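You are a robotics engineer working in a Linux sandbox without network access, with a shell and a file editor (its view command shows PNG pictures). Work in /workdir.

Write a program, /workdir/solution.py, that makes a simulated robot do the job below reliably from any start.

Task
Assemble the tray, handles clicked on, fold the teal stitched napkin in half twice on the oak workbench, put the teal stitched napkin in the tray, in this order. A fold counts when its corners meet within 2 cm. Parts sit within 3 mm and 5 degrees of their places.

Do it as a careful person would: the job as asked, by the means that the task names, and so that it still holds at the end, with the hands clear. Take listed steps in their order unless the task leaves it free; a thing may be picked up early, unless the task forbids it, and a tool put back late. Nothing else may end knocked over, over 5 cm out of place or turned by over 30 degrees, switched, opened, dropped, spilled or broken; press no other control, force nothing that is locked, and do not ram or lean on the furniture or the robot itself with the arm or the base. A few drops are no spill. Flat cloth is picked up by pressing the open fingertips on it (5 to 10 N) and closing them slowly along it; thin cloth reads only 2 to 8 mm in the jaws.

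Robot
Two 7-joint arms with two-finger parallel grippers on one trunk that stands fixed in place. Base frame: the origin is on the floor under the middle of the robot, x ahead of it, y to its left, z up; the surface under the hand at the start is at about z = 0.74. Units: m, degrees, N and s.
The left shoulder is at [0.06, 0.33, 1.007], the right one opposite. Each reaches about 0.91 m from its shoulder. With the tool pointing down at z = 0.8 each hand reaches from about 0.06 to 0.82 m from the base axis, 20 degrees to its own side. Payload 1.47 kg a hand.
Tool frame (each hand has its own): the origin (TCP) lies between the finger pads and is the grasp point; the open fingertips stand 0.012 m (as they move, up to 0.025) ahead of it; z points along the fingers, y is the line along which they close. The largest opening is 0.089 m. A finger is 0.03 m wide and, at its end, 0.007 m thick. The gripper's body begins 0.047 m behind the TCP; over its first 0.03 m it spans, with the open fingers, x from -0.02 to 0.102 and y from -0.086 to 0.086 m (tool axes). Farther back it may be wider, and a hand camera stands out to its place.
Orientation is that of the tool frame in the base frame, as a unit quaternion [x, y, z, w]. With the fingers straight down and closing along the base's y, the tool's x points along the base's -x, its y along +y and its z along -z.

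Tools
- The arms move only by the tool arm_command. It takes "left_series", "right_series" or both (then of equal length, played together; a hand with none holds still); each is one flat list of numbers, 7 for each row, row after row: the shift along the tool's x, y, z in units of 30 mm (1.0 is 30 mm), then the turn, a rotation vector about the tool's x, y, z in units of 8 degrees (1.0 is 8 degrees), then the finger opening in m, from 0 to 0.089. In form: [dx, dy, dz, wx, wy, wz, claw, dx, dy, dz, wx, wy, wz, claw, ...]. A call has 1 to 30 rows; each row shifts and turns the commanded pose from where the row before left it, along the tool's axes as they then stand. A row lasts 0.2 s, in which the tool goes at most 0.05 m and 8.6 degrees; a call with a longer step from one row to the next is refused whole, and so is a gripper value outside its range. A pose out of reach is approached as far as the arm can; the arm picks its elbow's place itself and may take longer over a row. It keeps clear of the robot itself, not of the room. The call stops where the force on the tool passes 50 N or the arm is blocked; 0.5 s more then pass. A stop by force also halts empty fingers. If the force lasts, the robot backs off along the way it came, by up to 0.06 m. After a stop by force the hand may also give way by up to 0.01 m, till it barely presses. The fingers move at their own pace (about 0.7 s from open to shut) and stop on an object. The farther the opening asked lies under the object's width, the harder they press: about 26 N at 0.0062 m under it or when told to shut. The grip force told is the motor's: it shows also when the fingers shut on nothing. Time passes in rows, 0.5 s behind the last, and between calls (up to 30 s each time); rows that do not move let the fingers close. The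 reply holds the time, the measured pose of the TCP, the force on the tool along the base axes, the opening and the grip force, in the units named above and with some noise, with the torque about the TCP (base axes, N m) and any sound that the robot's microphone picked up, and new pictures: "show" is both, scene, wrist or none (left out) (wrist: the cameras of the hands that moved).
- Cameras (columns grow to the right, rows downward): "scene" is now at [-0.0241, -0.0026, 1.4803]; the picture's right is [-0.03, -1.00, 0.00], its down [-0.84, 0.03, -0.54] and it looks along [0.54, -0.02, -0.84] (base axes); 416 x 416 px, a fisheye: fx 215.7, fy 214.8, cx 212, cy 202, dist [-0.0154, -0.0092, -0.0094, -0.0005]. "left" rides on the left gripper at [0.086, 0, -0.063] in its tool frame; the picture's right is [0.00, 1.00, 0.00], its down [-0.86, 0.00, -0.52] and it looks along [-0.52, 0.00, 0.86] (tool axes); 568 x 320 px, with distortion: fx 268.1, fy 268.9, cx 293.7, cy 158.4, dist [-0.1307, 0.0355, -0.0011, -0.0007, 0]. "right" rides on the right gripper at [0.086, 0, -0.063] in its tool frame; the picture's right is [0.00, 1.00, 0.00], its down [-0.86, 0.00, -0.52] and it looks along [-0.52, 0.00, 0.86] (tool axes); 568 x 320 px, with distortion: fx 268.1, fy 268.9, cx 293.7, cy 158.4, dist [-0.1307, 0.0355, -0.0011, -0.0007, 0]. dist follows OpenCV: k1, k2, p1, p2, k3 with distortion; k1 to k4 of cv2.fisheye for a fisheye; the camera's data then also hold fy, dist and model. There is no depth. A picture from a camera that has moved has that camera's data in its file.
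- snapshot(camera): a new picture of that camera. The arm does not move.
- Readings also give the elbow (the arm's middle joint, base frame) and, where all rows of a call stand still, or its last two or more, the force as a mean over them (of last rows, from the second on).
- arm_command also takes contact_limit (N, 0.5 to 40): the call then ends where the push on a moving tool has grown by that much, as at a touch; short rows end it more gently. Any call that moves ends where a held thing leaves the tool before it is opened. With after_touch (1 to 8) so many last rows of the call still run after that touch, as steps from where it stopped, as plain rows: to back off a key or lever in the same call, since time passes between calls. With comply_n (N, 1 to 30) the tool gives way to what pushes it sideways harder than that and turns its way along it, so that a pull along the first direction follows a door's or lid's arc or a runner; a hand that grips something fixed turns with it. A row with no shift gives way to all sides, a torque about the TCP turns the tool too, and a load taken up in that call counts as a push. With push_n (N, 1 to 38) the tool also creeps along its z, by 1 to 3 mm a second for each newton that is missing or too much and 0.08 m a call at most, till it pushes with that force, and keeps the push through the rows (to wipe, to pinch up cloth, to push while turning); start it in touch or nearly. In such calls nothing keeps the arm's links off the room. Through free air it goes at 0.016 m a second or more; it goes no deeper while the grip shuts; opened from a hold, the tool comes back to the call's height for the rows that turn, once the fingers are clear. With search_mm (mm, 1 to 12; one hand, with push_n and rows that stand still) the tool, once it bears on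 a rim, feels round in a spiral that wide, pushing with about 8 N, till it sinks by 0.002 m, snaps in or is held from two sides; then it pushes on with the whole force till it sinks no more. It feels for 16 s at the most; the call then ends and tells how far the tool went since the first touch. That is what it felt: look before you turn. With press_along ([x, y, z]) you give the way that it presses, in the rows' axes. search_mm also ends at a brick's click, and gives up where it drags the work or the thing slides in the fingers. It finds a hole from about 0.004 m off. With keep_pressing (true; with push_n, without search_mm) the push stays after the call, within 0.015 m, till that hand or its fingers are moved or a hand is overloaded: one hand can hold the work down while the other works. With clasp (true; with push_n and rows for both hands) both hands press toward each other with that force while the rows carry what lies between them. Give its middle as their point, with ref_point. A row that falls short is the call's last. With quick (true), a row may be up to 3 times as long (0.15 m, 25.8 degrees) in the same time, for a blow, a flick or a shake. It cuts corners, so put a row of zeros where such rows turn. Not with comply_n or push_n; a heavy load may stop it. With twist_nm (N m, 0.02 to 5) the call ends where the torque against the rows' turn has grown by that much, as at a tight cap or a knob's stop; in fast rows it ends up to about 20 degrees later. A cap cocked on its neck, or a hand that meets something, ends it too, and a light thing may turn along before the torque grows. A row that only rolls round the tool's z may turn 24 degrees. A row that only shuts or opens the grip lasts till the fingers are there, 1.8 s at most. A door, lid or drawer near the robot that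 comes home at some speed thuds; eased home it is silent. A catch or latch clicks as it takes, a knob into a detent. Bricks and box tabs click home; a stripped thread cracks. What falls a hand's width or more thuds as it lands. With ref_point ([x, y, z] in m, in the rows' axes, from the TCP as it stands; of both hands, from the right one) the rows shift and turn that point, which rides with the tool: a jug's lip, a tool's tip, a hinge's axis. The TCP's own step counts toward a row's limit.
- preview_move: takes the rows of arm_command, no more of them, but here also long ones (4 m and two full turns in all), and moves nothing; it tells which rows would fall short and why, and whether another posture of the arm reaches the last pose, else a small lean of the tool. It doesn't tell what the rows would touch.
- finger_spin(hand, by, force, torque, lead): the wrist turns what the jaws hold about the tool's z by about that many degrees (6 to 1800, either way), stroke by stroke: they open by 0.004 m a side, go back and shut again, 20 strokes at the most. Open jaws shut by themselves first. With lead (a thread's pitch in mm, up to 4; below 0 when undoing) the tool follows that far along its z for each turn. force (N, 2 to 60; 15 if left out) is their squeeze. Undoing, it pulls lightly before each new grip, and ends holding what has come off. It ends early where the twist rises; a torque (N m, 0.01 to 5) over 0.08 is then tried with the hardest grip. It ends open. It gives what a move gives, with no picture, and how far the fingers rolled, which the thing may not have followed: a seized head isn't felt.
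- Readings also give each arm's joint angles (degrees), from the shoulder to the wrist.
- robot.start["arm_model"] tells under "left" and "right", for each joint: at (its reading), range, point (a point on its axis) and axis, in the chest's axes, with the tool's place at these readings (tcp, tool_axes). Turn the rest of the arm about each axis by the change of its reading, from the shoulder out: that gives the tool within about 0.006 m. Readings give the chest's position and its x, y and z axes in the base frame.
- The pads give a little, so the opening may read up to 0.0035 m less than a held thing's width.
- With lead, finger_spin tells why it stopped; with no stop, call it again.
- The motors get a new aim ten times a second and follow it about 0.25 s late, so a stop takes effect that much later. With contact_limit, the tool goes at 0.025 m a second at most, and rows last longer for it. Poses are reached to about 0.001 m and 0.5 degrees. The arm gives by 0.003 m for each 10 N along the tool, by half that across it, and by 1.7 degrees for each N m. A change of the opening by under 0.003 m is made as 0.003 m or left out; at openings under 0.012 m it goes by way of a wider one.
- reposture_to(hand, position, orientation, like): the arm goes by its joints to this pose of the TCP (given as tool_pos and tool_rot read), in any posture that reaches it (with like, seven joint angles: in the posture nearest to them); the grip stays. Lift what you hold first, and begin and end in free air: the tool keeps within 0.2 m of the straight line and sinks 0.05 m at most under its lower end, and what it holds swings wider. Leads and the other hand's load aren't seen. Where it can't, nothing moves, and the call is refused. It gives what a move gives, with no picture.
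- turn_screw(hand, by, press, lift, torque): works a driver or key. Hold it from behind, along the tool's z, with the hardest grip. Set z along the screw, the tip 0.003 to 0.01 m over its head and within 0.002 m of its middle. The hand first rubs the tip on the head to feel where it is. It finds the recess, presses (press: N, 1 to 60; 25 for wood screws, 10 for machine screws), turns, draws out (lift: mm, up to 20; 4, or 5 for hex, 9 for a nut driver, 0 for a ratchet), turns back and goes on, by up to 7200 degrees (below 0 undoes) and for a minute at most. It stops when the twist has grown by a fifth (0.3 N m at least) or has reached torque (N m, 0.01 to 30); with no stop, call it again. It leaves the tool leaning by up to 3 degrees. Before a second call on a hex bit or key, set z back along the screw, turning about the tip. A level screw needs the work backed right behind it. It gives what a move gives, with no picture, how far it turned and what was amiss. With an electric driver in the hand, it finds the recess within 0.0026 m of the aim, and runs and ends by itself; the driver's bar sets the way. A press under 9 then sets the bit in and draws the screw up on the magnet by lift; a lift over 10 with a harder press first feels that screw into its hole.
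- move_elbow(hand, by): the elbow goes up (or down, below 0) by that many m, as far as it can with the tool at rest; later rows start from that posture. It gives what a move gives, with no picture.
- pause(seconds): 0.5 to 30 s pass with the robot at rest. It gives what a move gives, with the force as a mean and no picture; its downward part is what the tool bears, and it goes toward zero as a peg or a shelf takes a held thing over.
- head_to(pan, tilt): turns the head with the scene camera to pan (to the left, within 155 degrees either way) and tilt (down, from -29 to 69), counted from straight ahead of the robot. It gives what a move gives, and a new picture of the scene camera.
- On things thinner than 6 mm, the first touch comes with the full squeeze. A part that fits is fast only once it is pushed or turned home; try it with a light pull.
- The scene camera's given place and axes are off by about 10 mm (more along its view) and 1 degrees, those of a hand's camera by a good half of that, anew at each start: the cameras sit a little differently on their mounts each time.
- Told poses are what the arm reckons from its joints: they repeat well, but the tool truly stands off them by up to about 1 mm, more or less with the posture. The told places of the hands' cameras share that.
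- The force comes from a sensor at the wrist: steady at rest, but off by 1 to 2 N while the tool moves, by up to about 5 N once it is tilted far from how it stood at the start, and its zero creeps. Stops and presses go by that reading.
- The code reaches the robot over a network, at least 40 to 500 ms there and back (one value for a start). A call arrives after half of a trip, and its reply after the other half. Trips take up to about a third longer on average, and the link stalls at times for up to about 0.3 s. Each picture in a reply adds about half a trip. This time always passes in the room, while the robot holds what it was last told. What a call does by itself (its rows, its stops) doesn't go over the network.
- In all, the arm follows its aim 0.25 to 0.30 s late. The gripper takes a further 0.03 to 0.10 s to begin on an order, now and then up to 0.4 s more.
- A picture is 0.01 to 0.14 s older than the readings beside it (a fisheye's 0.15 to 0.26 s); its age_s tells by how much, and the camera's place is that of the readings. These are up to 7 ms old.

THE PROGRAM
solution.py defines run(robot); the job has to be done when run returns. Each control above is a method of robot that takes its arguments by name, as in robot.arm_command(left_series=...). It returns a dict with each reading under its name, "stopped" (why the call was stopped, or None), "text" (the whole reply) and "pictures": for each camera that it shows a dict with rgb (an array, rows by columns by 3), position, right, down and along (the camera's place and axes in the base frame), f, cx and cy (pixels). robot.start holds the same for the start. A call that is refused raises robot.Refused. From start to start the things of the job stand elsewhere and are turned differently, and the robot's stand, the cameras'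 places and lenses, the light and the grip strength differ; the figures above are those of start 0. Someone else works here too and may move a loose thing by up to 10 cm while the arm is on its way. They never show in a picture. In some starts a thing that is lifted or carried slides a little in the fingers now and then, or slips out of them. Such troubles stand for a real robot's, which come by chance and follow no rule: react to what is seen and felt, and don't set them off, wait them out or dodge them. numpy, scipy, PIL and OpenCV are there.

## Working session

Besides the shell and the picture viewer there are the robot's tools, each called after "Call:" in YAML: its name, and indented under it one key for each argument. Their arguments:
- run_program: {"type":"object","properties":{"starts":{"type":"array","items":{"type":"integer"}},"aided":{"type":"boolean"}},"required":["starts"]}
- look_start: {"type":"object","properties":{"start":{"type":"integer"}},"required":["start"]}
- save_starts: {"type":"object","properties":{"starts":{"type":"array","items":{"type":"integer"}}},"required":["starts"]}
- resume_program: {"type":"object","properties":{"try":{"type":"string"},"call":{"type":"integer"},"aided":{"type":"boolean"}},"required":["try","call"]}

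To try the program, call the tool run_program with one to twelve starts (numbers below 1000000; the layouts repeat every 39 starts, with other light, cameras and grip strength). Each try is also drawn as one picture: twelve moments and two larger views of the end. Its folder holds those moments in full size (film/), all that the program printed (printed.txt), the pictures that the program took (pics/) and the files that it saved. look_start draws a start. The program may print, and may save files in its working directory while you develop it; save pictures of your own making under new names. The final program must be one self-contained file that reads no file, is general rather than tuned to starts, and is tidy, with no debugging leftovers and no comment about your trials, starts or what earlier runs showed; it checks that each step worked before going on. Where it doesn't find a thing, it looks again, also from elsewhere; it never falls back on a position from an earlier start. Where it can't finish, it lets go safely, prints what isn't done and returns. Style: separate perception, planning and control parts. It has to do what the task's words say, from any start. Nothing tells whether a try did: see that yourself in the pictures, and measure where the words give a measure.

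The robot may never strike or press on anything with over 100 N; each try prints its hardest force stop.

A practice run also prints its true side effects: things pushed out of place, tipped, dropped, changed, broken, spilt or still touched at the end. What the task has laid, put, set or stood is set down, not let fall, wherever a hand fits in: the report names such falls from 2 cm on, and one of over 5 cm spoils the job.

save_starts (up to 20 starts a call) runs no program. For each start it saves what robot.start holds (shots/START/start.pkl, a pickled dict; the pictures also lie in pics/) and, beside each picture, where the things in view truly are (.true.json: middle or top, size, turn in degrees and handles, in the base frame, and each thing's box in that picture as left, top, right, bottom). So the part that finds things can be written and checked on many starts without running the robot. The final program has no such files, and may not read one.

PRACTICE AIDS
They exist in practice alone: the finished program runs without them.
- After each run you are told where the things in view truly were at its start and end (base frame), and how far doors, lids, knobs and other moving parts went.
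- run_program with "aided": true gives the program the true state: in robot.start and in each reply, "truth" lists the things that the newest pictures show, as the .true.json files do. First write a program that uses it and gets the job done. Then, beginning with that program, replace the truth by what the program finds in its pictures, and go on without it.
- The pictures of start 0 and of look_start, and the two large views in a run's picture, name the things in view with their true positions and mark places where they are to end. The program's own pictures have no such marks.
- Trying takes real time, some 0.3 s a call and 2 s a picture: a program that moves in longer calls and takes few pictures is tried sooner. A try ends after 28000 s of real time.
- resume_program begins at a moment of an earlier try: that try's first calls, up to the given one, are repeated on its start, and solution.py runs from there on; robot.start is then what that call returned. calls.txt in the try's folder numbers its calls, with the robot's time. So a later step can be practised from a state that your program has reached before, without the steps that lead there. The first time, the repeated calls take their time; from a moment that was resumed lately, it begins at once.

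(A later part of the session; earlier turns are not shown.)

```bash
cd /workdir; cat src/60_tray.py
```

```text
# ======================================================================================
# The job: keeping track of the kit
# ======================================================================================
class Scout:
    """Finds the kit and its parts with the right hand's camera, and finds them again when they have moved."""

    def __init__(self, place):
        self.place, self.arm = place, place.right
        self.bench = None

    @property
    def kit(self):
        return self.place.kit

    def find_kit(self, attempt):
        self.place.park(self.arm)
        view = self.place.overview(pan=(-5, -25, 15)[attempt % 3])
        pose = spot_kit(view, np.array([0.68, -0.05, 0.0]), 0.3, np.arange(-180.0, 180.0, 4.0))
        if pose is None:
            raise Mishap("the tray kit is not in sight")
        self.place.kit, self.bench = Kit(pose), free_bench(view, BENCH_LEVEL)
        middle, ahead = pose(Z * Kit.FLOOR), heading(pose.p - self.arm.reach.shoulder)
        views = [self.place.look_at(self.arm, middle, distance, ahead + turned, slant)
                 for distance, turned, slant in ((0.29, -100, -20), (0.2, -20, -10), (0.24, 70, 0))]
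        pose, share = calibrate(views, self.kit, (30, 30, 0.25, 5))
        if share < 0.8:
            raise Mishap("the tray's base was not made out")
        self.place.kit = Kit(pose)

    def calibrate_left(self, attempt):
        left = self.place.left
        self.place.park(self.arm)
        middle, ahead = self.kit.pose(Z * Kit.FLOOR), heading(self.kit.pose.p - left.reach.shoulder)
        views = [self.place.look_at(left, middle, distance, ahead + turned + 10 * attempt, slant)
                 for distance, turned, slant in ((0.3, 35, 5), (0.2, -25, -10))]
        self.place.park(left)
        pose, share = calibrate(views, self.kit, (0.3, 0.3, 0.1, 0.1))
        if share < 0.8 or length(pose.p - self.kit.pose.p) > 4 * MM:
            self.find_kit(attempt)
            raise Mishap("the left hand did not make out the tray's base")

    def track_tray(self, views, radius=7 * MM, by_walls=True):
        """Update the tray's place from these views; tells whether they show it about where it was."""
        pose, share = fit_tray(views, self.kit, [side for side in self.kit.sides if side.fitted and by_walls], radius)
        if share > 0.6:
            self.kit.move_to(pose)
        return share > 0.6

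    def locate_tray(self):
        """Find the tray again; walls that no longer show in their places count as loose."""
        for attempt in range(3):
            views = self.place.look_twice(self.arm, self.kit.pose(Z * Kit.FLOOR), 0.26)
            if self.track_tray(views, 0.02) or self.track_tray(views, 0.02, by_walls=False):
                break
            self.place.park(self.arm)
            view = self.place.overview(pan=(-5, -25, 15)[attempt])
            pose = spot_kit(view, self.kit.pose.p, 0.2, self.kit.pose.yaw + np.arange(-60.0, 61.0, 2.0))
            if pose:
                self.kit.move_to(pose)
                self.bench = free_bench(view, BENCH_LEVEL)
        else:
            raise Mishap("the tray is not in sight")
        for side in self.kit.sides:
            if side.fitted and not shows_side(views, side, self.kit):
                side.fitted = False
                raise Mishap(f"a {side.kind} has left its place")

    def is_in_tray(self, part):
        return np.abs(self.kit.pose.inv()(part.middle)[:2]).max() < 0.1

    def locate(self, part):
        measure, search = ((self.measure_handle, self.search_for_handle) if part.kind == "handle"
                           else (self.measure_side, self.search_for_side))
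        if not measure(part):
            believed = self.kit.pose
            self.locate_tray()
            if length(self.kit.pose.p - believed.p) < 5 * MM or not measure(part):
                search(part)

    def measure_side(self, side):
        """Look along the top of a side that stands; tells whether it was found."""
        if side.pose.tilt > 25 or side.pose.p[2] > self.kit.level + 0.035:
            return False
        top = side.pose(Z * 0.034)
        outward = heading(top - self.arm.reach.shoulder)
        facing = min((side.pose.yaw, side.pose.yaw + 180), key=lambda f: abs(wrap(f - outward)))
        views = self.place.look_twice(self.arm, top, 0.21, facing, -5)
        if self.is_in_tray(side) and not self.track_tray(views):
            return False
        pose, share = fit_standing_side(views, side, self.kit)
        is_found = share > 0.6 and all(length(pose.p - other.pose.p) > 8 * MM for other in self.kit.sides if other is not side)
        if is_found:
            side.pose = pose
        return is_found

    def search_for_side(self, side):
        """Look where the side was last, then where it may have got to."""
        lost_at = at_level(side.middle, self.kit.level)
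        places = [lost_at, self.kit.pose([0.0, -0.2, 0.0]), self.kit.pose([0.0, 0.0, 0.0]), lost_at - 0.2 * X,
                  self.kit.pose([-0.2, -0.2, 0.0]), self.kit.pose([0.0, -0.45, 0.0])]
        for target in places:
            for distance in (0.36, 0.27):
                views = self.place.look_twice(self.arm, target, distance, slant=6)
                views.append(self.place.look_at(self.arm, target, distance, slant=-22))
                pose, score = find_side(views, side, self.kit)
                is_stray = length(pose.p - self.kit.pose([0.0, -0.15, 0.0])) > 0.45 and length(pose.p - lost_at) > 0.12
                if score < 0.3 or is_stray or self.kit.is_taken(side, pose):
                    break
                target = pose(side.centre)
            else:
                if score > 0.5:
                    side.pose = pose
                    if pose.tilt < 10:
                        self.measure_side(side)
                    return
        raise Mishap(f"a {side.kind} is not in sight")

    def measure_handle(self, handle, near=None):
        """Look closely at a handle from two or more sides; tells whether it was found."""
        near = handle.middle if near is None else near
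        others = [other.pose for other in self.kit.handles if other is not handle]
        for _ in range(3):
            views = self.place.look_twice(self.arm, near, 0.19)
            if self.is_in_tray(handle):
                self.track_tray(views)
            pose = find_handle(views, near, self.kit, others, handle)
            if pose is None:
                views.append(self.place.look_at(self.arm, near, 0.19, slant=-25))
                pose = find_handle(views, near, self.kit, others, handle)
            if pose is None:
                break
            handle.pose = self.kit.settled(handle, pose)
            if length(handle.middle - near) < 0.017:
                return True
            near = handle.middle
        return False

    def search_for_handle(self, handle):
        lost_at, others = handle.middle, [other for other in self.kit.handles if other is not handle]
        for shift in ((0, 0), (-0.15, 0.1), (-0.15, -0.2), (0.1, 0.15), (0.1, -0.2)):
            view = self.place.look_at(self.arm, at_level(lost_at + [*shift, 0.0], self.kit.level), 0.36)
            for point in spot_handles(view, self.kit.level + 8 * MM):
                if all(length((point - other.middle)[:2]) > 0.04 for other in others) and self.measure_handle(handle, point):
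                    return
        raise Mishap("a handle is not in sight")

    def find_handles(self):
        """Look over the board and round it until both handles are known."""
        for target, distance, turned in (((0, -0.2), 0.36, 0), ((-0.08, -0.36), 0.3, 25), ((0.08, -0.3), 0.3, -25),
                                         ((0, 0), 0.36, 0), ((-0.2, -0.15), 0.36, 0), ((0, -0.55), 0.36, 0)):
            if len(self.kit.handles) == 2:
                return
            view = self.place.look_at(self.arm, self.kit.pose([*target, 0.0]), distance, self.kit.pose.yaw + turned)
            for point in spot_handles(view, self.kit.level + 8 * MM):
                if len(self.kit.handles) < 2 and all(length((point - h.middle)[:2]) > 0.045 for h in self.kit.handles):
                    handle = Part("handle", Pose(point - Z * 17 * MM))
                    self.kit.handles.append(handle)
                    if not self.measure_handle(handle, point):
                        self.kit.handles.remove(handle)


# ======================================================================================
# The job: the tray
# ======================================================================================
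class TrayBuilder:
    """Fits the four sides and the two handles; the right hand does the fitting."""

    ATTEMPTS = 12
    # Where a part rests on the tray just beside its place: along it, inwards and up (mm).
    PERCH = {"plain side": (0, 20, 4), "notched side": (8, 20, 34), "handle": (28, 4, 18)}
    # Where it is tried, one after the other: along it and across it (mm).
    CROSS = [(0, 0), (-1, 0), (1, 0), (0, -1), (0, 1), (-2, 0), (2, 0), (0, -2), (0, 2)]
    TRIALS = {"plain side": np.zeros((2, 2)), "notched side": 1.5 * np.array(CROSS), "handle": 1.2 * np.array(CROSS[:5])}

    def __init__(self, place, scout):
        self.place, self.scout, self.arm, self.helper = place, scout, place.right, place.left

    @property
    def kit(self):
        return self.place.kit

    # ---- the steps --------------------------------------------------------------------
    def survey(self):
        for arm in (self.helper, self.arm):
            arm.reposture(self.place.parking(arm))
        self.retry(self.scout.find_kit)
        self.retry(self.scout.calibrate_left)
        self.scout.find_handles()

    def fit_sides(self):
        def check_and_fit(_):
            for side in self.kit.sides:
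                side.fitted = False
            self.fit_loose_sides()

        self.retry(check_and_fit)

    def fit_handles(self):
        def fit_handle_on_walls(_):
            self.fit_loose_sides()
            self.fit(handle)

        for seat in Kit.SEATS:
            self.scout.find_handles()
            loose = [handle for handle in self.kit.handles if not handle.fitted]
            if not loose:
                raise Failed("a handle was not found")
            handle = min(loose, key=lambda h: h.pose.tilt)
            handle.place = seat
            self.retry(fit_handle_on_walls)

    def inspect(self):
        """Make sure that the walls still stand, with brass on both seats."""
        self.scout.locate_tray()
        view = self.place.look_at(self.arm, self.kit.pose(Z * Kit.FLOOR), 0.28)
        spots = spot_handles(view, self.kit.level + Kit.WALL_TOP + 5 * MM)
        if not all(side.fitted for side in self.kit.sides):
            raise Failed("a side is not in its place")
        if not all(any(length((spot - self.kit.pose(seat.p))[:2]) < 0.02 for spot in spots) for seat in Kit.SEATS):
            raise Failed("a handle is not in its place")

    def retry(self, step):
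        """Try a step until it works, setting down what is held after each mishap."""
        for attempt in range(self.ATTEMPTS):
            try:
                self.come_clear()
                return step(attempt)
            except Mishap as mishap:
                print(f"Mishap: {mishap}.")
                reason = mishap
        raise Failed(reason)

    def come_clear(self):
        """Empty both hands and bring the left one out of the way."""
        if self.helper.load and self.arm.load:
            self.release(self.helper)
        for arm in (self.helper, self.arm):
            if arm.load:
                self.put_aside(arm)
            if arm is self.helper and length(arm.pose.p - self.place.parking(arm).p) > 0.05:
                arm.move(arm.pose.shifted(-0.05 * arm.pose.R[:, 2]))
                self.place.park(arm)

    def let_go(self):
        """Set down what is still held: on the free bench, or else on what is under the hand."""
        try:
            self.come_clear()
        finally:
            for arm in (self.helper, self.arm):
                if arm.load:
                    arm.feel_towards(arm.pose.raised(self.kit.level - arm.pose.p[2]), 3, 5 * MM)
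                    self.release(arm)

    def fit_loose_sides(self):
        for side in self.kit.sides:
            if not side.fitted:
                for handle in self.kit.handles:
                    if not handle.fitted:
                        self.clear_away(handle, side)
                self.fit(side)

    def clear_away(self, handle, side):
        """Take a handle off the base, unless it is hard to get at and not yet in the side's way."""
        def is_on_base():
            return np.abs(self.kit.pose.inv()(handle.pose(handle.outline))[:, :2]).max(1).min() < 0.105

        for _ in range(4):
            if not is_on_base():
                return
            if (keeps_clear(handle.pose(handle.outline), side.boxes(self.kit.pose @ side.place), 0.012)
                    and not plan_loose_grasp(self.arm.reach, handle, self.place.solids(handle))):
                return
            self.scout.locate(handle)
            if is_on_base():
                self.stand_up(handle)
        raise Mishap("a handle stays on the tray's base")

    def fit(self, part):
        for attempt in range(6):
            self.scout.locate(part)
            if part.clicked or part.kind != "handle" and self.is_home(part):
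                self.accept(part)
                return
            if part.kind == "plain side" and self.take_out_notched_side():
                continue
            plan = plan_fitting(self.arm.reach, part, self.kit.pose @ part.place, self.place.solids(part))
            if not plan:
                self.stand_up(part)
            elif self.is_nearly_at(part, plan[1]) and attempt < 3:
                self.reseat(part, *plan)
            else:
                self.insert(part, *plan)
        raise Mishap(f"a {part.kind} did not stay in its place")

    def accept(self, part):
        """Note that the part is in its place; until a notched side locks it, a plain one may be off along its groove."""
        home = self.kit.pose @ part.place
        slip = home.inv()(part.pose.p)[0] if part.kind == "plain side" else 0.0
        part.pose, part.fitted = home @ Pose(slip * X), True
        if part.kind == "notched side":
            for wall in self.kit.sides[:2]:
                wall.pose = self.kit.pose @ wall.place

    def take_out_notched_side(self):
        """Take away a notched side that is in the way of the plain ones; tells whether there was one."""
        for side in self.kit.sides[:1:-1]:
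            if self.scout.is_in_tray(side):
                side.fitted = False
                self.scout.locate(side)
            if self.scout.is_in_tray(side):
                if not self.stand_aside(side):
                    self.stand_up(side)
                return True
        return False

    def is_home(self, side):
        off = (self.kit.pose @ side.place).inv() @ side.pose
        play = (2.6, 3.5, 2) if side.kind == "plain side" else (2.4, 2.4, 2)
        return np.all(np.abs(off.p) / MM < play) and off.tilt < 1.5 and abs(off.R[1, 0]) < 0.07

    @staticmethod
    def is_nearly_at(part, goal):
        """Whether a plain side has its foot in its groove, or a handle rests on its seat."""
        off = goal.inv() @ part.pose
        play = {"plain side": (45, 2.5, 2.5), "notched side": (0, 0, 0), "handle": (2.4, 2.4, 3)}[part.kind]
        return np.all(np.abs(off.p) / MM < play) and abs(off.yaw) < 4

    # ---- handling ---------------------------------------------------------------------
    def take(self, arm, part, grasp):
        tool = part.pose @ grasp.tool
        arm.opening = grasp.opening
        above = tool.shifted(-0.035 * tool.R[:, 2] if part.pose.tilt > 10 else Z * 0.035)
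        self.place.travel(arm, above, rest=1)
        if arm.feel_towards(tool, 6, 5 * MM) and length(arm.pose.p - tool.p) > 4 * MM:
            arm.move(above)
            raise Mishap(f"the fingers met something on the way to a {part.kind}")
        arm.grip(0.0)
        if abs(arm.width - grasp.width) > 3.5 * MM:
            arm.grip(grasp.opening)
            arm.move(above)
            raise Mishap(f"the fingers missed a {part.kind}")
        off = tool.inv() @ arm.pose
        grasp.tool = grasp.tool.nudged(np.r_[off.p * [1, 0, 1], rotation_vector(off.R) * Y])
        arm.take_load(part, grasp)

    def carry(self, arm, pose):
        self.place.travel(arm, pose @ arm.grasp.tool, rest=2)

    def set_down(self, arm, pose):
        """Lower the held part on to what is under the pose and leave it there."""
        self.carry(arm, pose.raised(SAG + 5 * MM))
        arm.feel_towards((pose @ arm.grasp.tool).raised(-8 * MM), 3, 2 * MM)
        self.release(arm)

    def release(self, arm):
        arm.give_up_load()
        arm.grip(arm.grasp.opening)
        arm.move(arm.pose.raised(0.055))

    def put_aside(self, arm, axes=None):
        """Set the held part down on the free bench, turned as it is or as the axes tell."""
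        part = arm.load
        laid = Pose(R=part.pose.R if axes is None else axes)
        laid = laid.shifted(-at_level(laid(part.centre), (laid @ arm.grasp.tool)(arm.outline())[:, 2].min()))
        self.set_down(arm, laid.shifted(plan_spot(self.scout.bench, self.kit, part, [(arm.reach, laid @ arm.grasp.tool)])))

    def stand_up(self, part):
        """Stand a part that lies on the free bench, or at least bring it to where that is easier."""
        plan = plan_loose_grasp(self.arm.reach, part, self.place.solids(part)) if part.misses < 2 else None
        part.misses = part.misses + 1 if plan else 0
        if plan is None:
            self.make_room(part)
            return
        grasp, passable = plan
        self.take(self.arm, part, grasp)
        part.misses = 0
        if not passable:
            top_towards_robot = turn(Z, 180 - heading(part.pose.R[:, 2])) @ part.pose.R
            self.put_aside(self.arm, part.pose.upright().R if part.pose.tilt < 45 else top_towards_robot)
            return
        held, second = plan_handover(part, grasp)
        needs = [(self.arm.reach, held @ grasp.tool), (self.helper.reach, held @ second.tool)]
        self.carry(self.arm, held.shifted(plan_spot(self.scout.bench, self.kit, part, needs)))
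        self.hand_over(part, second)
        self.put_aside(self.helper, turn(Z, held.yaw))
        self.place.park(self.helper)

    def make_room(self, part):
        """Take away a side that stands close to the part, or else push the part into the open."""
        for side in self.kit.sides:
            if side is not part and not side.fitted and not keeps_clear(part.pose(part.outline), side.boxes(), 0.025):
                if self.scout.measure_side(side) and self.stand_aside(side):
                    return
        tool, stroke = plan_push(self.arm.reach, part, self.kit)
        above = tool.shifted(-0.035 * tool.R[:, 2])
        self.arm.grip(0.0)
        self.place.travel(self.arm, above, rest=1)
        if self.arm.feel_towards(tool, 3):
            self.arm.move(self.arm.pose.raised(1.5 * MM))
        self.arm.feel_towards(self.arm.pose.shifted(stroke), 3)
        part.pose = part.pose.shifted(at_level(self.arm.pose.p - tool.p, 0.0))
        self.arm.move(self.arm.pose.shifted(-3 * MM * unit(stroke)), self.arm.pose.shifted(above.p - tool.p))

    def stand_aside(self, side):
        """Move a side that stands to the free bench; tells whether there was a way to take it."""
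        plan = plan_fitting(self.arm.reach, side, side.pose.upright(), self.place.solids(side))
        if plan:
            self.take(self.arm, side, plan[0])
            self.unwedge(side)
            self.put_aside(self.arm, side.pose.upright().R)
        return bool(plan)

    def hand_over(self, part, grasp):
        """Pass the part from the right hand to the left."""
        tool = part.pose @ grasp.tool
        ready = tool.shifted(-0.06 * tool.R[:, 2])
        self.helper.opening = grasp.opening
        self.place.travel(self.helper, ready.shifted([0.0, 0.04, 0.0]))
        self.helper.move(ready, rest=2)
        if part.kind == "handle":
            views = [self.helper.look(), self.arm.look()]
            pose, share, _ = fit_handle([BrassPatch(view, part.middle, self.arm.boxes()) for view in views], part.pose)
            if share > 0.7:
                self.arm.grasp.tool, tool = pose.inv() @ self.arm.pose, pose @ grasp.tool
        self.helper.move(tool.shifted(-0.04 * tool.R[:, 2]))
        self.helper.feel_towards(tool, 6, 5 * MM)
        self.helper.grip(0.0)
        if abs(self.helper.width - grasp.width) > 3 * MM:
            self.helper.grip(grasp.opening)
            raise Mishap(f"the left hand missed a {part.kind}")
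        self.helper.take_load(part, grasp)
        self.arm.give_up_load()
        self.arm.grip(self.arm.grasp.opening)
        self.arm.move(self.arm.pose.shifted(-0.05 * self.arm.pose.R[:, 2]), self.arm.pose.shifted([0.0, -0.16, 0.08]))

    # ---- fitting ----------------------------------------------------------------------
    def insert(self, part, grasp, goal):
        """Take the part and lower it into its place; where it catches, lift it and try just beside."""
        goal, (along, inwards, up) = self.kit.pose.inv() @ goal, np.array(self.PERCH[part.kind]) * MM
        inward, hover, is_notched = -unit(at_level(goal.p, 0.0)), up + 6 * MM, part.kind == "notched side"
        self.take(self.arm, part, grasp)
        if is_notched:
            self.unwedge(part)
        self.sight(goal.shifted(0.02 * inward + Z * (hover + SAG)))
        lengthwise = max((goal.R[:, 0], -goal.R[:, 0]), key=lambda way: way @ self.kit.pose.inv()(self.arm.reach.shoulder))
        perch, home = self.kit.pose @ goal.shifted(along * lengthwise + inwards * inward + up * Z), self.kit.pose @ goal
        entry = plan_entry(self.kit, home) if is_notched else home
        self.sound(perch)
        for shift in self.TRIALS[part.kind] * MM:
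            self.arm.line_up(entry @ Pose([*shift, hover]) @ grasp.tool)
            gap = self.thread(part, home) if is_notched else self.lower(part, home)
            if gap < (4 if part.kind == "handle" else 10) * MM:
                if part.kind == "handle":
                    self.click(part)
                self.release(self.arm)
                return
            self.arm.move(self.arm.pose.raised(hover - gap), step=0.012)
            if is_notched and min(abs(gap - 0.017), abs(gap - 0.034)) > 2.5 * MM:
                self.sound(perch)
        raise Mishap(f"a {part.kind} did not go home")

    def reseat(self, part, grasp, goal):
        """Set a part right without lifting it out."""
        self.take(self.arm, part, grasp)
        if part.kind == "handle":
            self.click(part)
        else:
            self.arm.feel_towards((goal @ grasp.tool).raised(MM), 4, 2 * MM)
            self.arm.press_down(3)
        self.release(self.arm)

    def unwedge(self, side):
        """Level a held notched side that hangs askew in the slots, as it would draw the plain sides out with it."""
        if self.scout.is_in_tray(side) and 1.5 < side.pose.tilt < 10:
            level = side.pose.upright().raised(Kit.WALL_AT * abs(side.pose.R[2, 0]))
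            self.arm.move(level @ self.arm.grasp.tool, step=2 * MM)

    def sight(self, pose):
        """Hold the part at this pose of the tray's frame, and measure the tray from there."""
        for _ in range(2):
            self.carry(self.arm, self.kit.pose @ pose)
            if self.scout.track_tray([self.arm.look()]):
                return
            self.scout.locate_tray()
        self.carry(self.arm, self.kit.pose @ pose)

    def sound(self, perch):
        """Touch the held part down on the perch, to level it and to learn how low it hangs in the fingers."""
        arm, tool = self.arm, perch @ self.arm.grasp.tool
        arm.move(tool.raised(SAG + 6 * MM), rest=1)
        if not arm.feel_towards(tool.raised(-6 * MM), 3):
            raise Mishap("the tray was not felt under the held part")
        arm.grasp.tool = arm.grasp.tool.raised(arm.pose.p[2] - tool.p[2])
        arm.move(arm.pose.raised(7 * MM), step=0.012)

    def gap(self, home):
        """How far the held part is above its place."""
        return (self.arm.pose @ self.arm.grasp.tool.inv()).p[2] - home.p[2]

    def thread(self, side, home):
        """Lower a notched side through the slots, too gently for it to turn in the fingers, and on into its groove."""
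        while self.gap(home) > 0.012:
            if self.arm.feel_towards(self.arm.pose.raised(0.01 - self.gap(home)), 2.5, 0.8 * MM):
                caught_at = self.gap(home)
                self.arm.press_down(3)
                if self.gap(home) > max(caught_at - 1.5 * MM, 0.012):
                    if caught_at > 0.025 or not self.slide_in(home.R[:, 1], (2, -4, 6, -4)):
                        return self.gap(home)
        return self.lower(side, home)

    def lower(self, part, home):
        """Lower the held part as far as it goes; gives how far it stays above its place."""
        along, across, _ = home.R.T
        for _ in range(5):
            self.arm.feel_towards(self.arm.pose.raised(-self.gap(home) - 3 * MM), 5)
            caught_at = self.gap(home)
            self.arm.press_down(8 if caught_at < 9 * MM else 5)
            if not (4 if part.kind == "handle" else 2) * MM < self.gap(home) < 0.025:
                break
            if self.gap(home) < caught_at - 2 * MM:
                continue
            way = along if caught_at > 0.014 else across
            if not self.slide_in(way if way @ (home.p - part.pose.p) > 0 else -way):
                break
        return self.gap(home)

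    def slide_in(self, way, strokes=(2, -4, 6, -8, 4)):
        """Slide the held part to and fro (mm) under a light push; tells whether it sank."""
        level = self.arm.pose.p[2]
        for stroke in strokes:
            self.arm.press_down(3, self.arm.pose.shifted(way * stroke * MM), rest=2)
            if self.arm.pose.p[2] < level - 1.5 * MM:
                return True
        return False

    def click(self, handle):
        """Press ever harder until the handle snaps on, or slides in the fingers."""
        level = self.arm.pose.p[2]
        for force in (17, 21, 25, 29, 34):
            self.arm.press_down(force, rest=3)
            handle.clicked = "snap" in self.place.link.heard
            if handle.clicked or self.arm.pose.p[2] < level - 6 * MM:
                return
```

```bash
cd /workdir; sed -n '/^\[110 /,$p' runs/072_start1016/log.txt | cut -c1-190 | grep -v "find_side\|fit_tray\|is_home" | head -75; ls runs/072_start1016/pics | sed -n '1,200p' | grep png | tr '\n' ' ' | cut -c1-900
```

```text
[110 181] < plan_fitting None (0.0s)
[110 181] < plan_loose_grasp True w 34.0 op 54.0 tip [-0.1, -5.1, 16.5] z [-0.02 -0.99 -0.1 ] roll -4 (0.8s)
[111 184]   . arm_c  r[640.8,-290.2,807.4] F[0.9,-0.1,0.1] w53.6 J[-24,37,32,99,-24,51,19] 
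[112 186]   . arm_c {'contact_limit': 6} r[641.8,-289.8,772.8] F[0.5,0.2,-0.1] w53.6 J[-23,41,32,99,-27,48,21] 
[113 188]   . arm_c  r[641.7,-289.6,772.2] F[0.7,0.0,0.1] w33.5 J[-23,41,32,99,-27,48,21] 
[113 188] < plan_spot [410.0, -285.0, 740.2] (0.0s)
[114 191]   . arm_c  r[409.3,-285.7,827.3] F[0.8,0.1,-0.4] w33.5 J[-107,11,96,149,38,46,-41] 
[115 197]   . arm_c  l[339.6,-175.2,868.3] F[0.2,0.7,0.1] w25.6 J[-4,34,68,131,42,-6,-175] 
[116 198]   . arm_c  l[338.6,-215.5,869.1] F[0.6,0.7,0.3] w25.6 J[7,36,60,125,38,-5,-168] 
[117 199]   . arm_c  l[339.7,-228.8,853.9] F[0.1,0.4,-0.2] w25.6 J[12,38,56,122,36,-6,-167] 
[118 202]   . arm_c {'contact_limit': 6} l[340.3,-257.9,827.3] F[0.5,0.6,0.0] w25.6 J[20,44,49,117,26,-9,-158] 
[119 203]   . arm_c  l[340.1,-258.6,828.2] F[0.3,-1.8,1.3] w9.2 J[21,43,48,117,26,-8,-158] 
[120 204]   . arm_c  l[340.3,-258.1,827.7] F[0.6,0.5,0.0] w26.0 J[20,44,49,117,26,-9,-158] 
[120 204] Mishap: the left hand missed a plain side.
[121 205]   . arm_c  l[339.0,-222.1,862.5] F[0.2,0.6,0.1] w26.0 J[9,37,57,125,25,-7,-157] 
[122 211]   . arm_c  l[479.7,520.4,981.6] F[0.3,1.0,-0.3] w26.0 J[-145,4,122,117,-4,65,-21] 
[122 211] < plan_spot [410.0, -285.0, 740.2] (0.0s)
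[123 213]   . arm_c  r[409.4,-296.3,799.1] F[0.7,0.2,-0.3] w33.5 J[-88,16,75,149,35,40,-43] 
[124 216]   . arm_c {'contact_limit': 3} r[409.4,-297.3,773.2] F[0.4,0.3,0.4] w33.5 J[-80,22,66,149,31,34,-42] stopped in row 15 (right hand): the force on the tool changed by as much as was
[125 217]   . arm_c  r[409.4,-297.2,773.6] F[0.8,0.8,1.8] w54.5 J[-80,22,66,149,31,34,-42] 
[126 218]   . arm_c  r[410.2,-296.9,827.5] F[0.4,0.0,-0.1] w54.5 J[-108,6,95,148,43,50,-46] 
[127 220]   . arm_c  r[410.1,-296.9,940.7] F[0.7,0.0,0.0] w88.8 J[-139,28,127,144,19,59,-18] 
[128 223]   . repos {'hand': 'right', 'position': [0.4583573951727125, -0.2923391212832812, 0.94]} r[458.0,-292.2,940.5] F[0.5,0.3,-0.1] w88.8 J[5,-12,1,134,0,58,0] 
[129 225]   . arm_c  r[612.3,-208.6,920.0] F[0.6,0.1,0.2] w88.8 J[8,8,4,125,6,22,-13] 
[131 227]   . arm_c  r[564.5,-75.7,921.1] F[0.5,0.1,0.2] w88.8 J[21,7,6,126,-10,22,16] 
[133 230]   . arm_c  r[343.6,-390.9,1001.2] F[0.5,0.4,-0.2] w88.8 J[1,-68,-20,167,-11,50,-14] 
[135 232]   . arm_c  r[318.6,-199.3,1000.2] F[0.7,0.0,-0.2] w88.8 J[18,-68,16,168,6,49,18] 
[137 234]   . arm_c  r[461.9,-279.6,1006.2] F[1.1,0.0,-0.1] w88.8 J[7,-16,0,128,0,65,0] 
[139 237]   . arm_c  r[351.1,-363.5,913.9] F[0.5,0.2,0.1] w88.8 J[-3,-61,-14,181,-4,30,-17] 
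[141 239]   . arm_c  r[332.6,-220.1,913.1] F[0.5,0.1,0.0] w88.8 J[38,-60,-17,179,-42,37,47] 
[143 241]   . arm_c  r[429.0,-281.0,926.4] F[0.5,0.0,-0.2] w88.8 J[54,-26,-44,143,-22,55,17] 
[144 241] < plan_fitting None (0.0s)
[144 241] < plan_loose_grasp True w 34.0 op 54.0 tip [-0.0, -2.4, 17.0] z [-0.01 -1.    0.  ] roll -7 (0.7s)
[145 244]   . arm_c  r[410.7,-284.0,800.6] F[0.7,0.3,0.1] w54.0 J[60,-5,-54,153,-7,31,12] 
[146 246]   . arm_c {'contact_limit': 6} r[409.7,-283.1,766.6] F[1.2,0.1,0.0] w54.0 J[60,5,-51,153,14,24,-3] 
[147 247]   . arm_c  r[409.7,-283.0,766.1] F[0.5,0.0,-0.1] w34.0 J[60,6,-51,153,14,24,-3] 
[147 247] < plan_spot [410.0, -285.0, 740.1] (0.0s)
[148 250]   . arm_c  r[409.8,-286.4,828.1] F[0.5,-0.1,-0.3] w34.0 J[76,-37,-92,150,4,39,-16] 
[149 250]   . arm_c  l[480.3,519.7,981.6] F[0.1,0.3,-0.3] w26.0 J[-144,4,121,117,-4,65,-21] 
[150 254]   . repos {'hand': 'left', 'position': [0.4803, 0.5197, 0.9816]} l[479.9,519.8,982.0] F[0.3,0.9,-0.1] w26.0 J[-35,-2,10,117,1,65,0] 
[151 261]   . arm_c  l[347.1,-126.3,869.0] F[0.6,1.3,-0.2] w26.0 J[158,-38,-108,141,-2,-6,-129] 
[152 262]   . arm_c  l[338.9,-168.9,860.6] F[0.7,1.0,-0.2] w26.0 J[171,-41,-116,137,-7,-12,-136] 
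[153 263]   . arm_c  l[339.5,-190.3,863.2] F[0.9,0.6,-0.3] w26.0 J[176,-41,-118,133,-6,-11,-135] 
[153 263] ODD {'left hand out of reach, approached as far as the arm can': 'row 1 (row 1: joint 1 at its end (1 is at the shoulder); short by 0.02 m and 0.0 degrees)'} {}
[154 264]   . arm_c  l[339.3,-190.1,863.1] F[0.9,0.6,-0.4] w26.0 J[176,-41,-118,133,-6,-11,-135] 
[154 264] ODD {'left hand out of reach, approached as far as the arm can': 'row 1 (row 1: joint 1 at its end (1 is at the shoulder); short by 0.02 m and 0.0 degrees)'} {}
[154 264] Mishap: the arm fell short of a pose.
[155 265]   . arm_c  l[338.9,-152.7,895.2] F[0.5,0.9,0.0] w26.0 J[160,-38,-107,139,-8,-7,-134] 
[156 266]   . arm_c  l[339.5,-152.2,939.9] F[0.5,0.4,0.1] w26.0 J[152,-35,-97,138,-8,-1,-130] 
[157 269]   . repos {'hand': 'left', 'position': [0.3395, -0.1522, 0.94]} l[339.6,-152.5,940.0] F[0.5,0.8,0.1] w26.0 J[59,18,1,98,0,64,0] 
[158 273]   . arm_c  l[480.0,521.3,978.2] F[0.7,0.7,0.0] w26.0 J[18,-2,-42,117,-2,65,-23] 
[158 273] < plan_spot [410.0, -285.0, 740.1] (0.0s)
[159 274]   . arm_c  r[407.7,-299.3,799.2] F[0.3,0.1,0.1] w34.0 J[81,-38,-101,150,3,36,-20] 
[160 278]   . arm_c {'contact_limit': 3} r[408.6,-298.8,773.7] F[0.5,-0.2,0.4] w34.0 J[87,-39,-108,149,1,32,-21] stopped in row 16 (right hand): the force on the tool changed by as much as w
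[161 279]   . arm_c  r[408.6,-298.6,774.0] F[0.0,1.2,2.0] w54.0 J[87,-39,-108,149,1,32,-21] 
[162 280]   . arm_c  r[408.5,-299.0,827.9] F[0.1,0.2,-0.6] w54.0 J[74,-36,-92,150,4,40,-18] 
[163 281]   . arm_c  r[408.4,-298.8,940.4] F[0.8,0.3,0.1] w88.8 J[55,-40,-66,144,5,57,-7] 
[164 283]   . repos {'hand': 'right', 'position': [0.4585388999077628, -0.2943117026441579, 0.94]} r[458.9,-294.2,940.1] F[0.4,0.3,0.0] w88.8 J[5,-12,0,134,0,57,0] 
[165 285]   . arm_c  r[611.3,-208.4,919.8] F[0.4,0.3,-0.1] w88.8 J[9,8,3,126,8,22,-14] 
[167 287]   . arm_c  r[565.5,-75.5,920.5] F[0.3,0.2,-0.3] w88.8 J[22,8,5,125,-10,23,16] 
[169 290]   . arm_c  r[342.6,-390.6,998.9] F[0.3,0.2,0.1] w88.8 J[0,-69,-20,168,-11,50,-14] 
[171 292]   . arm_c  r[319.3,-198.5,1000.0] F[0.3,-0.1,0.1] w88.8 J[19,-67,16,168,5,49,19] 
[173 294]   . arm_c  r[462.1,-278.4,1006.3] F[0.3,0.1,0.0] w88.8 J[8,-16,-1,128,0,65,0] 
[175 297]   . arm_c  r[350.7,-362.3,913.9] F[0.5,0.4,0.1] w88.8 J[-2,-62,-15,181,-5,30,-17] 
[177 299]   . arm_c  r[330.4,-217.7,913.9] F[0.3,0.0,0.0] w88.8 J[38,-61,-17,179,-42,37,46] 
[179 301]   . arm_c  r[427.8,-278.1,926.9] F[0.5,0.0,-0.1] w88.8 J[54,-26,-43,143,-22,55,17] 
[180 301] < plan_fitting None (0.0s)
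[180 301] < plan_loose_grasp True w 34.0 op 54.0 tip [-0.0, -1.5, 17.0] z [-0. -1.  0.] roll -10 (0.8s)
[181 304]   . arm_c  r[409.1,-280.7,800.2] F[0.4,0.1,0.1] w54.0 J[58,-5,-52,153,-8,31,15] 
[182 306]   . arm_c {'contact_limit': 6} r[409.6,-280.2,765.7] F[0.3,-0.1,0.1] w54.0 J[59,6,-49,153,10,24,2] 
[183 308]   . arm_c  r[409.6,-280.1,765.8] F[0.3,-0.1,0.5] w34.0 J[59,6,-49,153,10,24,2] 
[183 308] < plan_spot [410.0, -285.0, 740.1] (0.0s)
[184 310]   . arm_c  r[410.4,-286.5,829.1] F[0.3,0.3,-0.2] w34.0 J[76,-36,-92,149,4,40,-16] 
[185 318]   . arm_c  l[341.9,-169.6,864.4] F[1.0,1.4,-0.5] w26.0 J[157,-72,-104,125,-100,20,-68] 
[186 319]   . arm_c  l[340.1,-209.7,865.2] F[0.7,1.2,-0.5] w26.0 J[164,-74,-104,118,-100,21,-67] 
000_left.png 000_right.png 000_scene.png 005_scene.png 007_scene.png 009_right.png 012_right.png 014_right.png 018_left.png 021_left.png 025_right.png 027_right.png 029_right.png 032_right.png 034_right.png 036_right.png 039_right.png 046_right.png 048_right.png 053_right.png 056_right.png 058_right.png 060_right.png 063_right.png 065_right.png 067_right.png 070_right.png 073_right.png 075_right.png 084_right.png 086_right.png 089_right.png 091_right.png 093_right.png 096_right.png 098_right.png 100_right.png 103_right.png 105_right.png 116_right.png 118_right.png 120_right.png 123_right.png 125_right.png 127_right.png 129_right.png 131_right.png 155_right.png 157_right.png 159_right.png 161_right.png 163_right.png 166_right.png 168_right.png 170_right.png 195_right.png 197_right.png 199_right.png 201_right.png 204_right.png 206_right.png 208_right.png 210_right.png 238_right.png 240_rig
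```

View /workdir/runs/072_start1016/film.png

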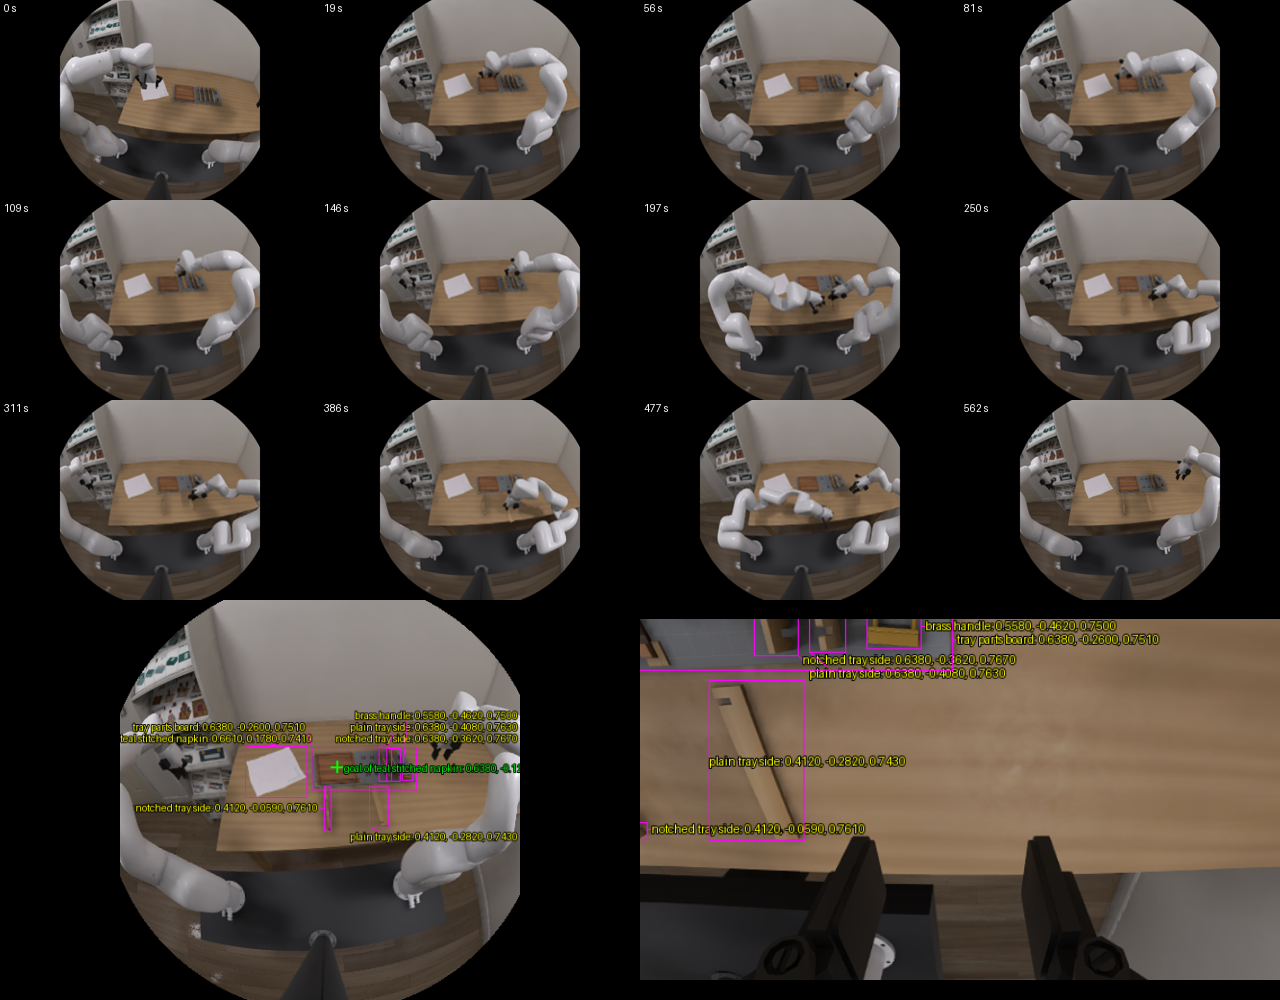

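```bash
cd /workdir; grep -n "^def plan_spot" -A32 src/40_plan.py; grep -n "^def plan_handover" -A22 src/40_plan.py; grep -n "^class Reach" -A75 src/40_plan.py; grep -n "^def plan_route" -A36 src/40_plan.py
```

```text
266:def plan_spot(bench, kit, part, needs):
267-    """A free place in the middle of the bench; `needs` pairs arms' reaches with tool poses counted from that place."""
268-    points, room = bench
269-    needed = 0.07 if part.kind == "handle" else 0.125
270-    for other in kit.parts:
271-        if other is not part:
272-            room = np.minimum(room, length((points - other.middle)[:, :2]) - (0.02 if other.kind == "handle" else 0.1))
273-    cost = length((points[:, :2] - [0.42, -0.06]) * [1.5, 1.0]) + 10 * np.maximum(needed - room, 0.0)
274-    spots = [at_level(points[k], kit.level) for k in np.argsort(cost)[:1500:5]]
275-    return next((spot for spot in spots if all(reach.allows(tool.shifted(spot)) for reach, tool in needs)), spots[0])
255:def plan_handover(part, grasp):
256-    """How the right hand holds the part out over a spot of the bench, and the left hand's grasp on it there."""
257-    held = Pose(Z * 0.06, turn(X, -0.55 * angle_between(-grasp.tool.R[:, 2], Z)))
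258-    held = max((held, held.reversed()), key=lambda pose: (pose @ grasp.tool).p[2] - pose(part.centre)[2])
259-    if part.kind == "handle":
260-        return held, top_grasp(part, 0.0, 0 if held.R[0, 0] > 0 else 180, low=4 * MM)
261-    away = -np.sign(grasp.tool.R[0, 0])
262-    offset = grasp.tool(Z * 0.024)[0] + away * 0.07
263-    return held, top_grasp(part, offset, 0 if away > 0 else 180, low=14 * MM)
264-
265-
266-def plan_spot(bench, kit, part, needs):
267-    """A free place in the middle of the bench; `needs` pairs arms' reaches with tool poses counted from that place."""
268-    points, room = bench
269-    needed = 0.07 if part.kind == "handle" else 0.125
270-    for other in kit.parts:
271-        if other is not part:
272-            room = np.minimum(room, length((points - other.middle)[:, :2]) - (0.02 if other.kind == "handle" else 0.1))
273-    cost = length((points[:, :2] - [0.42, -0.06]) * [1.5, 1.0]) + 10 * np.maximum(needed - room, 0.0)
274-    spots = [at_level(points[k], kit.level) for k in np.argsort(cost)[:1500:5]]
275-    return next((spot for spot in spots if all(reach.allows(tool.shifted(spot)) for reach, tool in needs)), spots[0])
6:class Reach:
7-    """One arm's kinematics."""
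8-
9-    WRIST_BACK, WRIST_OFFSET, STRETCH = 0.247, 0.076, 0.6485
10-
11-    def __init__(self, readings, hand):
12-        model = readings["arm_model"][hand]
13-        chest = Pose(readings["chest position"], np.array(readings["chest axes"]).T)
14-        self.points, self.axes = chest(model["point"]), unit(model["axis"]) @ chest.R.T
15-        self.shoulder, self.zero_angles = self.points[0], np.radians(model["at"])
16-        self.zero_tool = chest @ Pose(model["tcp"], np.array(model["tool_axes"]).T)
17-        self.limits = np.array(model["range"], float)
18-
19-    def to_wrist(self, pose):
20-        return pose.p - self.WRIST_BACK * pose.R[:, 2] - self.shoulder
21-
22-    def spare(self, pose):
23-        """How much farther the arm could stretch at this pose of the tool."""
24-        v = self.to_wrist(pose)
25-        along = v @ pose.R[:, 2]
26-        return self.STRETCH - np.hypot(along, np.sqrt(max(v @ v - along ** 2, 0.0)) - self.WRIST_OFFSET)
27-
28-    def roll(self, pose):
29-        """The tool's turn away from facing straight out from the shoulder."""
30-        return wrap(self._split(pose.R)[0] - heading(self.to_wrist(pose)))
31-
32-    @staticmethod
33-    def _split(R):
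34-        """Axes as (facing, lean): the upright tool's heading and the turn that leans it."""
35-        axis = np.array([R[1, 2], -R[0, 2], 0.0])
36-        lean = unit(axis) * np.arctan2(length(axis), -R[2, 2])
37-        return heading(rotation(lean).T @ R[:, 0]), lean
38-
39-    def _forward(self, angles):
40-        frame, points, axes = Pose(), [], []
41-        for point, axis, angle in zip(self.points, self.axes, angles - self.zero_angles):
42-            points.append(frame(point))
43-            axes.append(frame.R @ axis)
44-            R = rotation(axis * angle)
45-            frame = frame @ Pose(point - R @ point, R)
46-        return frame @ self.zero_tool, np.array(points), np.array(axes)
47-
48-    def angles(self, goal):
49-        """Joint angles for the pose with the elbow straight up, whatever the joints' limits."""
50-        angles = np.radians([heading(self.to_wrist(goal)), 20.0, 0.0, 110.0, 0.0, 50.0, -self.roll(goal)])
51-        for _ in range(40):
52-            tool, points, axes = self._forward(angles)
53-            error = np.r_[goal.p - tool.p, 0.3 * rotation_vector(goal.R @ tool.R.T)]
54-            if length(error) < 2 * MM:
55-                break
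56-            jacobian = np.r_[np.cross(axes, tool.p - points).T, 0.3 * axes.T] * [1, 1, 0, 1, 1, 1, 1]
57-            step = jacobian.T @ np.linalg.solve(jacobian @ jacobian.T + 1e-4 * np.eye(6), error)
58-            angles = angles + step * min(1.0, 0.3 / max(np.abs(step).max(), 1e-9))
59-        return np.degrees(angles)
60-
61-    def nearly_allows(self, pose):
62-        return self.spare(pose) > 3 * MM and abs(self.roll(pose)) < 150
63-
64-    def allows(self, pose):
65-        if not self.nearly_allows(pose):
66-            return False
67-        angles = self.angles(pose)
68-        return bool(np.all((angles > self.limits[:, 0] + 1) & (angles < self.limits[:, 1] - 1)) and abs(angles[6]) < 155)
69-
70-    def between(self, a, b, step, count=1):
71-        """Poses from a (left out) to b; the wrist goes the way round that keeps it in range."""
72-        (facing, lean_a), (facing_b, lean_b) = self._split(a.R), self._split(b.R)
73-        swing = self.roll(b) - self.roll(a)
74-        swing += wrap(facing_b - facing - swing)
75-        angle = abs(swing) + np.degrees(length(lean_b - lean_a))
76-        count = int(max(count, np.ceil(length(b.p - a.p) / step), np.ceil(angle / 8.0)))
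77-        return [Pose(a.p + t * (b.p - a.p), rotation(lean_a + t * (lean_b - lean_a)) @ tool_axes(facing + t * swing))
78-                for t in np.arange(1, count + 1) / count]
79-
80-    def leaned_in(self, pose, about, spare=0.012):
81-        """The pose, leaned about a point towards the shoulder as far as the reach needs."""
101:def plan_route(reach, start, goal, outline, solids, margin=8 * MM):
102-    """Waypoints to the goal: straight if that is clear, else over what is in the way, as low as may be."""
103-    def clear(a, b):
104-        return all(keeps_clear(pose(outline), solids, margin) for pose in [a] + reach.between(a, b, 0.015))
105-
106-    if clear(start, goal):
107-        return [goal]
108-    for rise in np.arange(0.0, 0.16, 0.012):
109-        level = max(start.p[2], goal.p[2]) + rise
110-        up, over = (Pose(at_level(pose.p, level), pose.R) for pose in (start, goal))
111-        if clear(up, over):
112-            break
113-    return [up, over, goal]
114-
115-
116-class Grasp:
117-    """How a part is gripped: the tool's pose in its frame, the width between the jaws, and their opening before."""
118-
119-    def __init__(self, tip, axes, width, opening):
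120-        self.tool = Pose(tip - axes[:, 2] * fingertip_depth(width), axes)
121-        self.width, self.opening = width, opening
122-
123-    def has_room(self, pose, solids, spare=0.0):
124-        """Whether the gripper, open and shut, clears the solids with the part at this pose, with more to spare beside it."""
125-        tool = (pose @ self.tool).raised(spare)
126-        return all(keeps_clear(tool(gripper_outline(opening)), solids, MM + spare) for opening in (self.width, self.opening))
127-
128-    def covers(self, points):
129-        """The share of these points of the part that lie between the pads."""
130-        local = self.tool.inv()(points)
131-        return np.mean((np.abs(local[:, 0]) < 14.5 * MM) & (local[:, 2] < fingertip_depth(self.width) - 0.7 * MM))
132-
133-
134-def top_grasp(part, offset, facing=0.0, lean=0.0, low=None):
135-    """A grip across the part's thickness from over its top; `low` is the height of the fingertips on it."""
136-    low = low or (2.5 * MM if part.kind == "handle" else 12 * MM)
137-    tip = [offset, 0.0, low + 0.015 * abs(np.sin(np.radians(lean)))]
```

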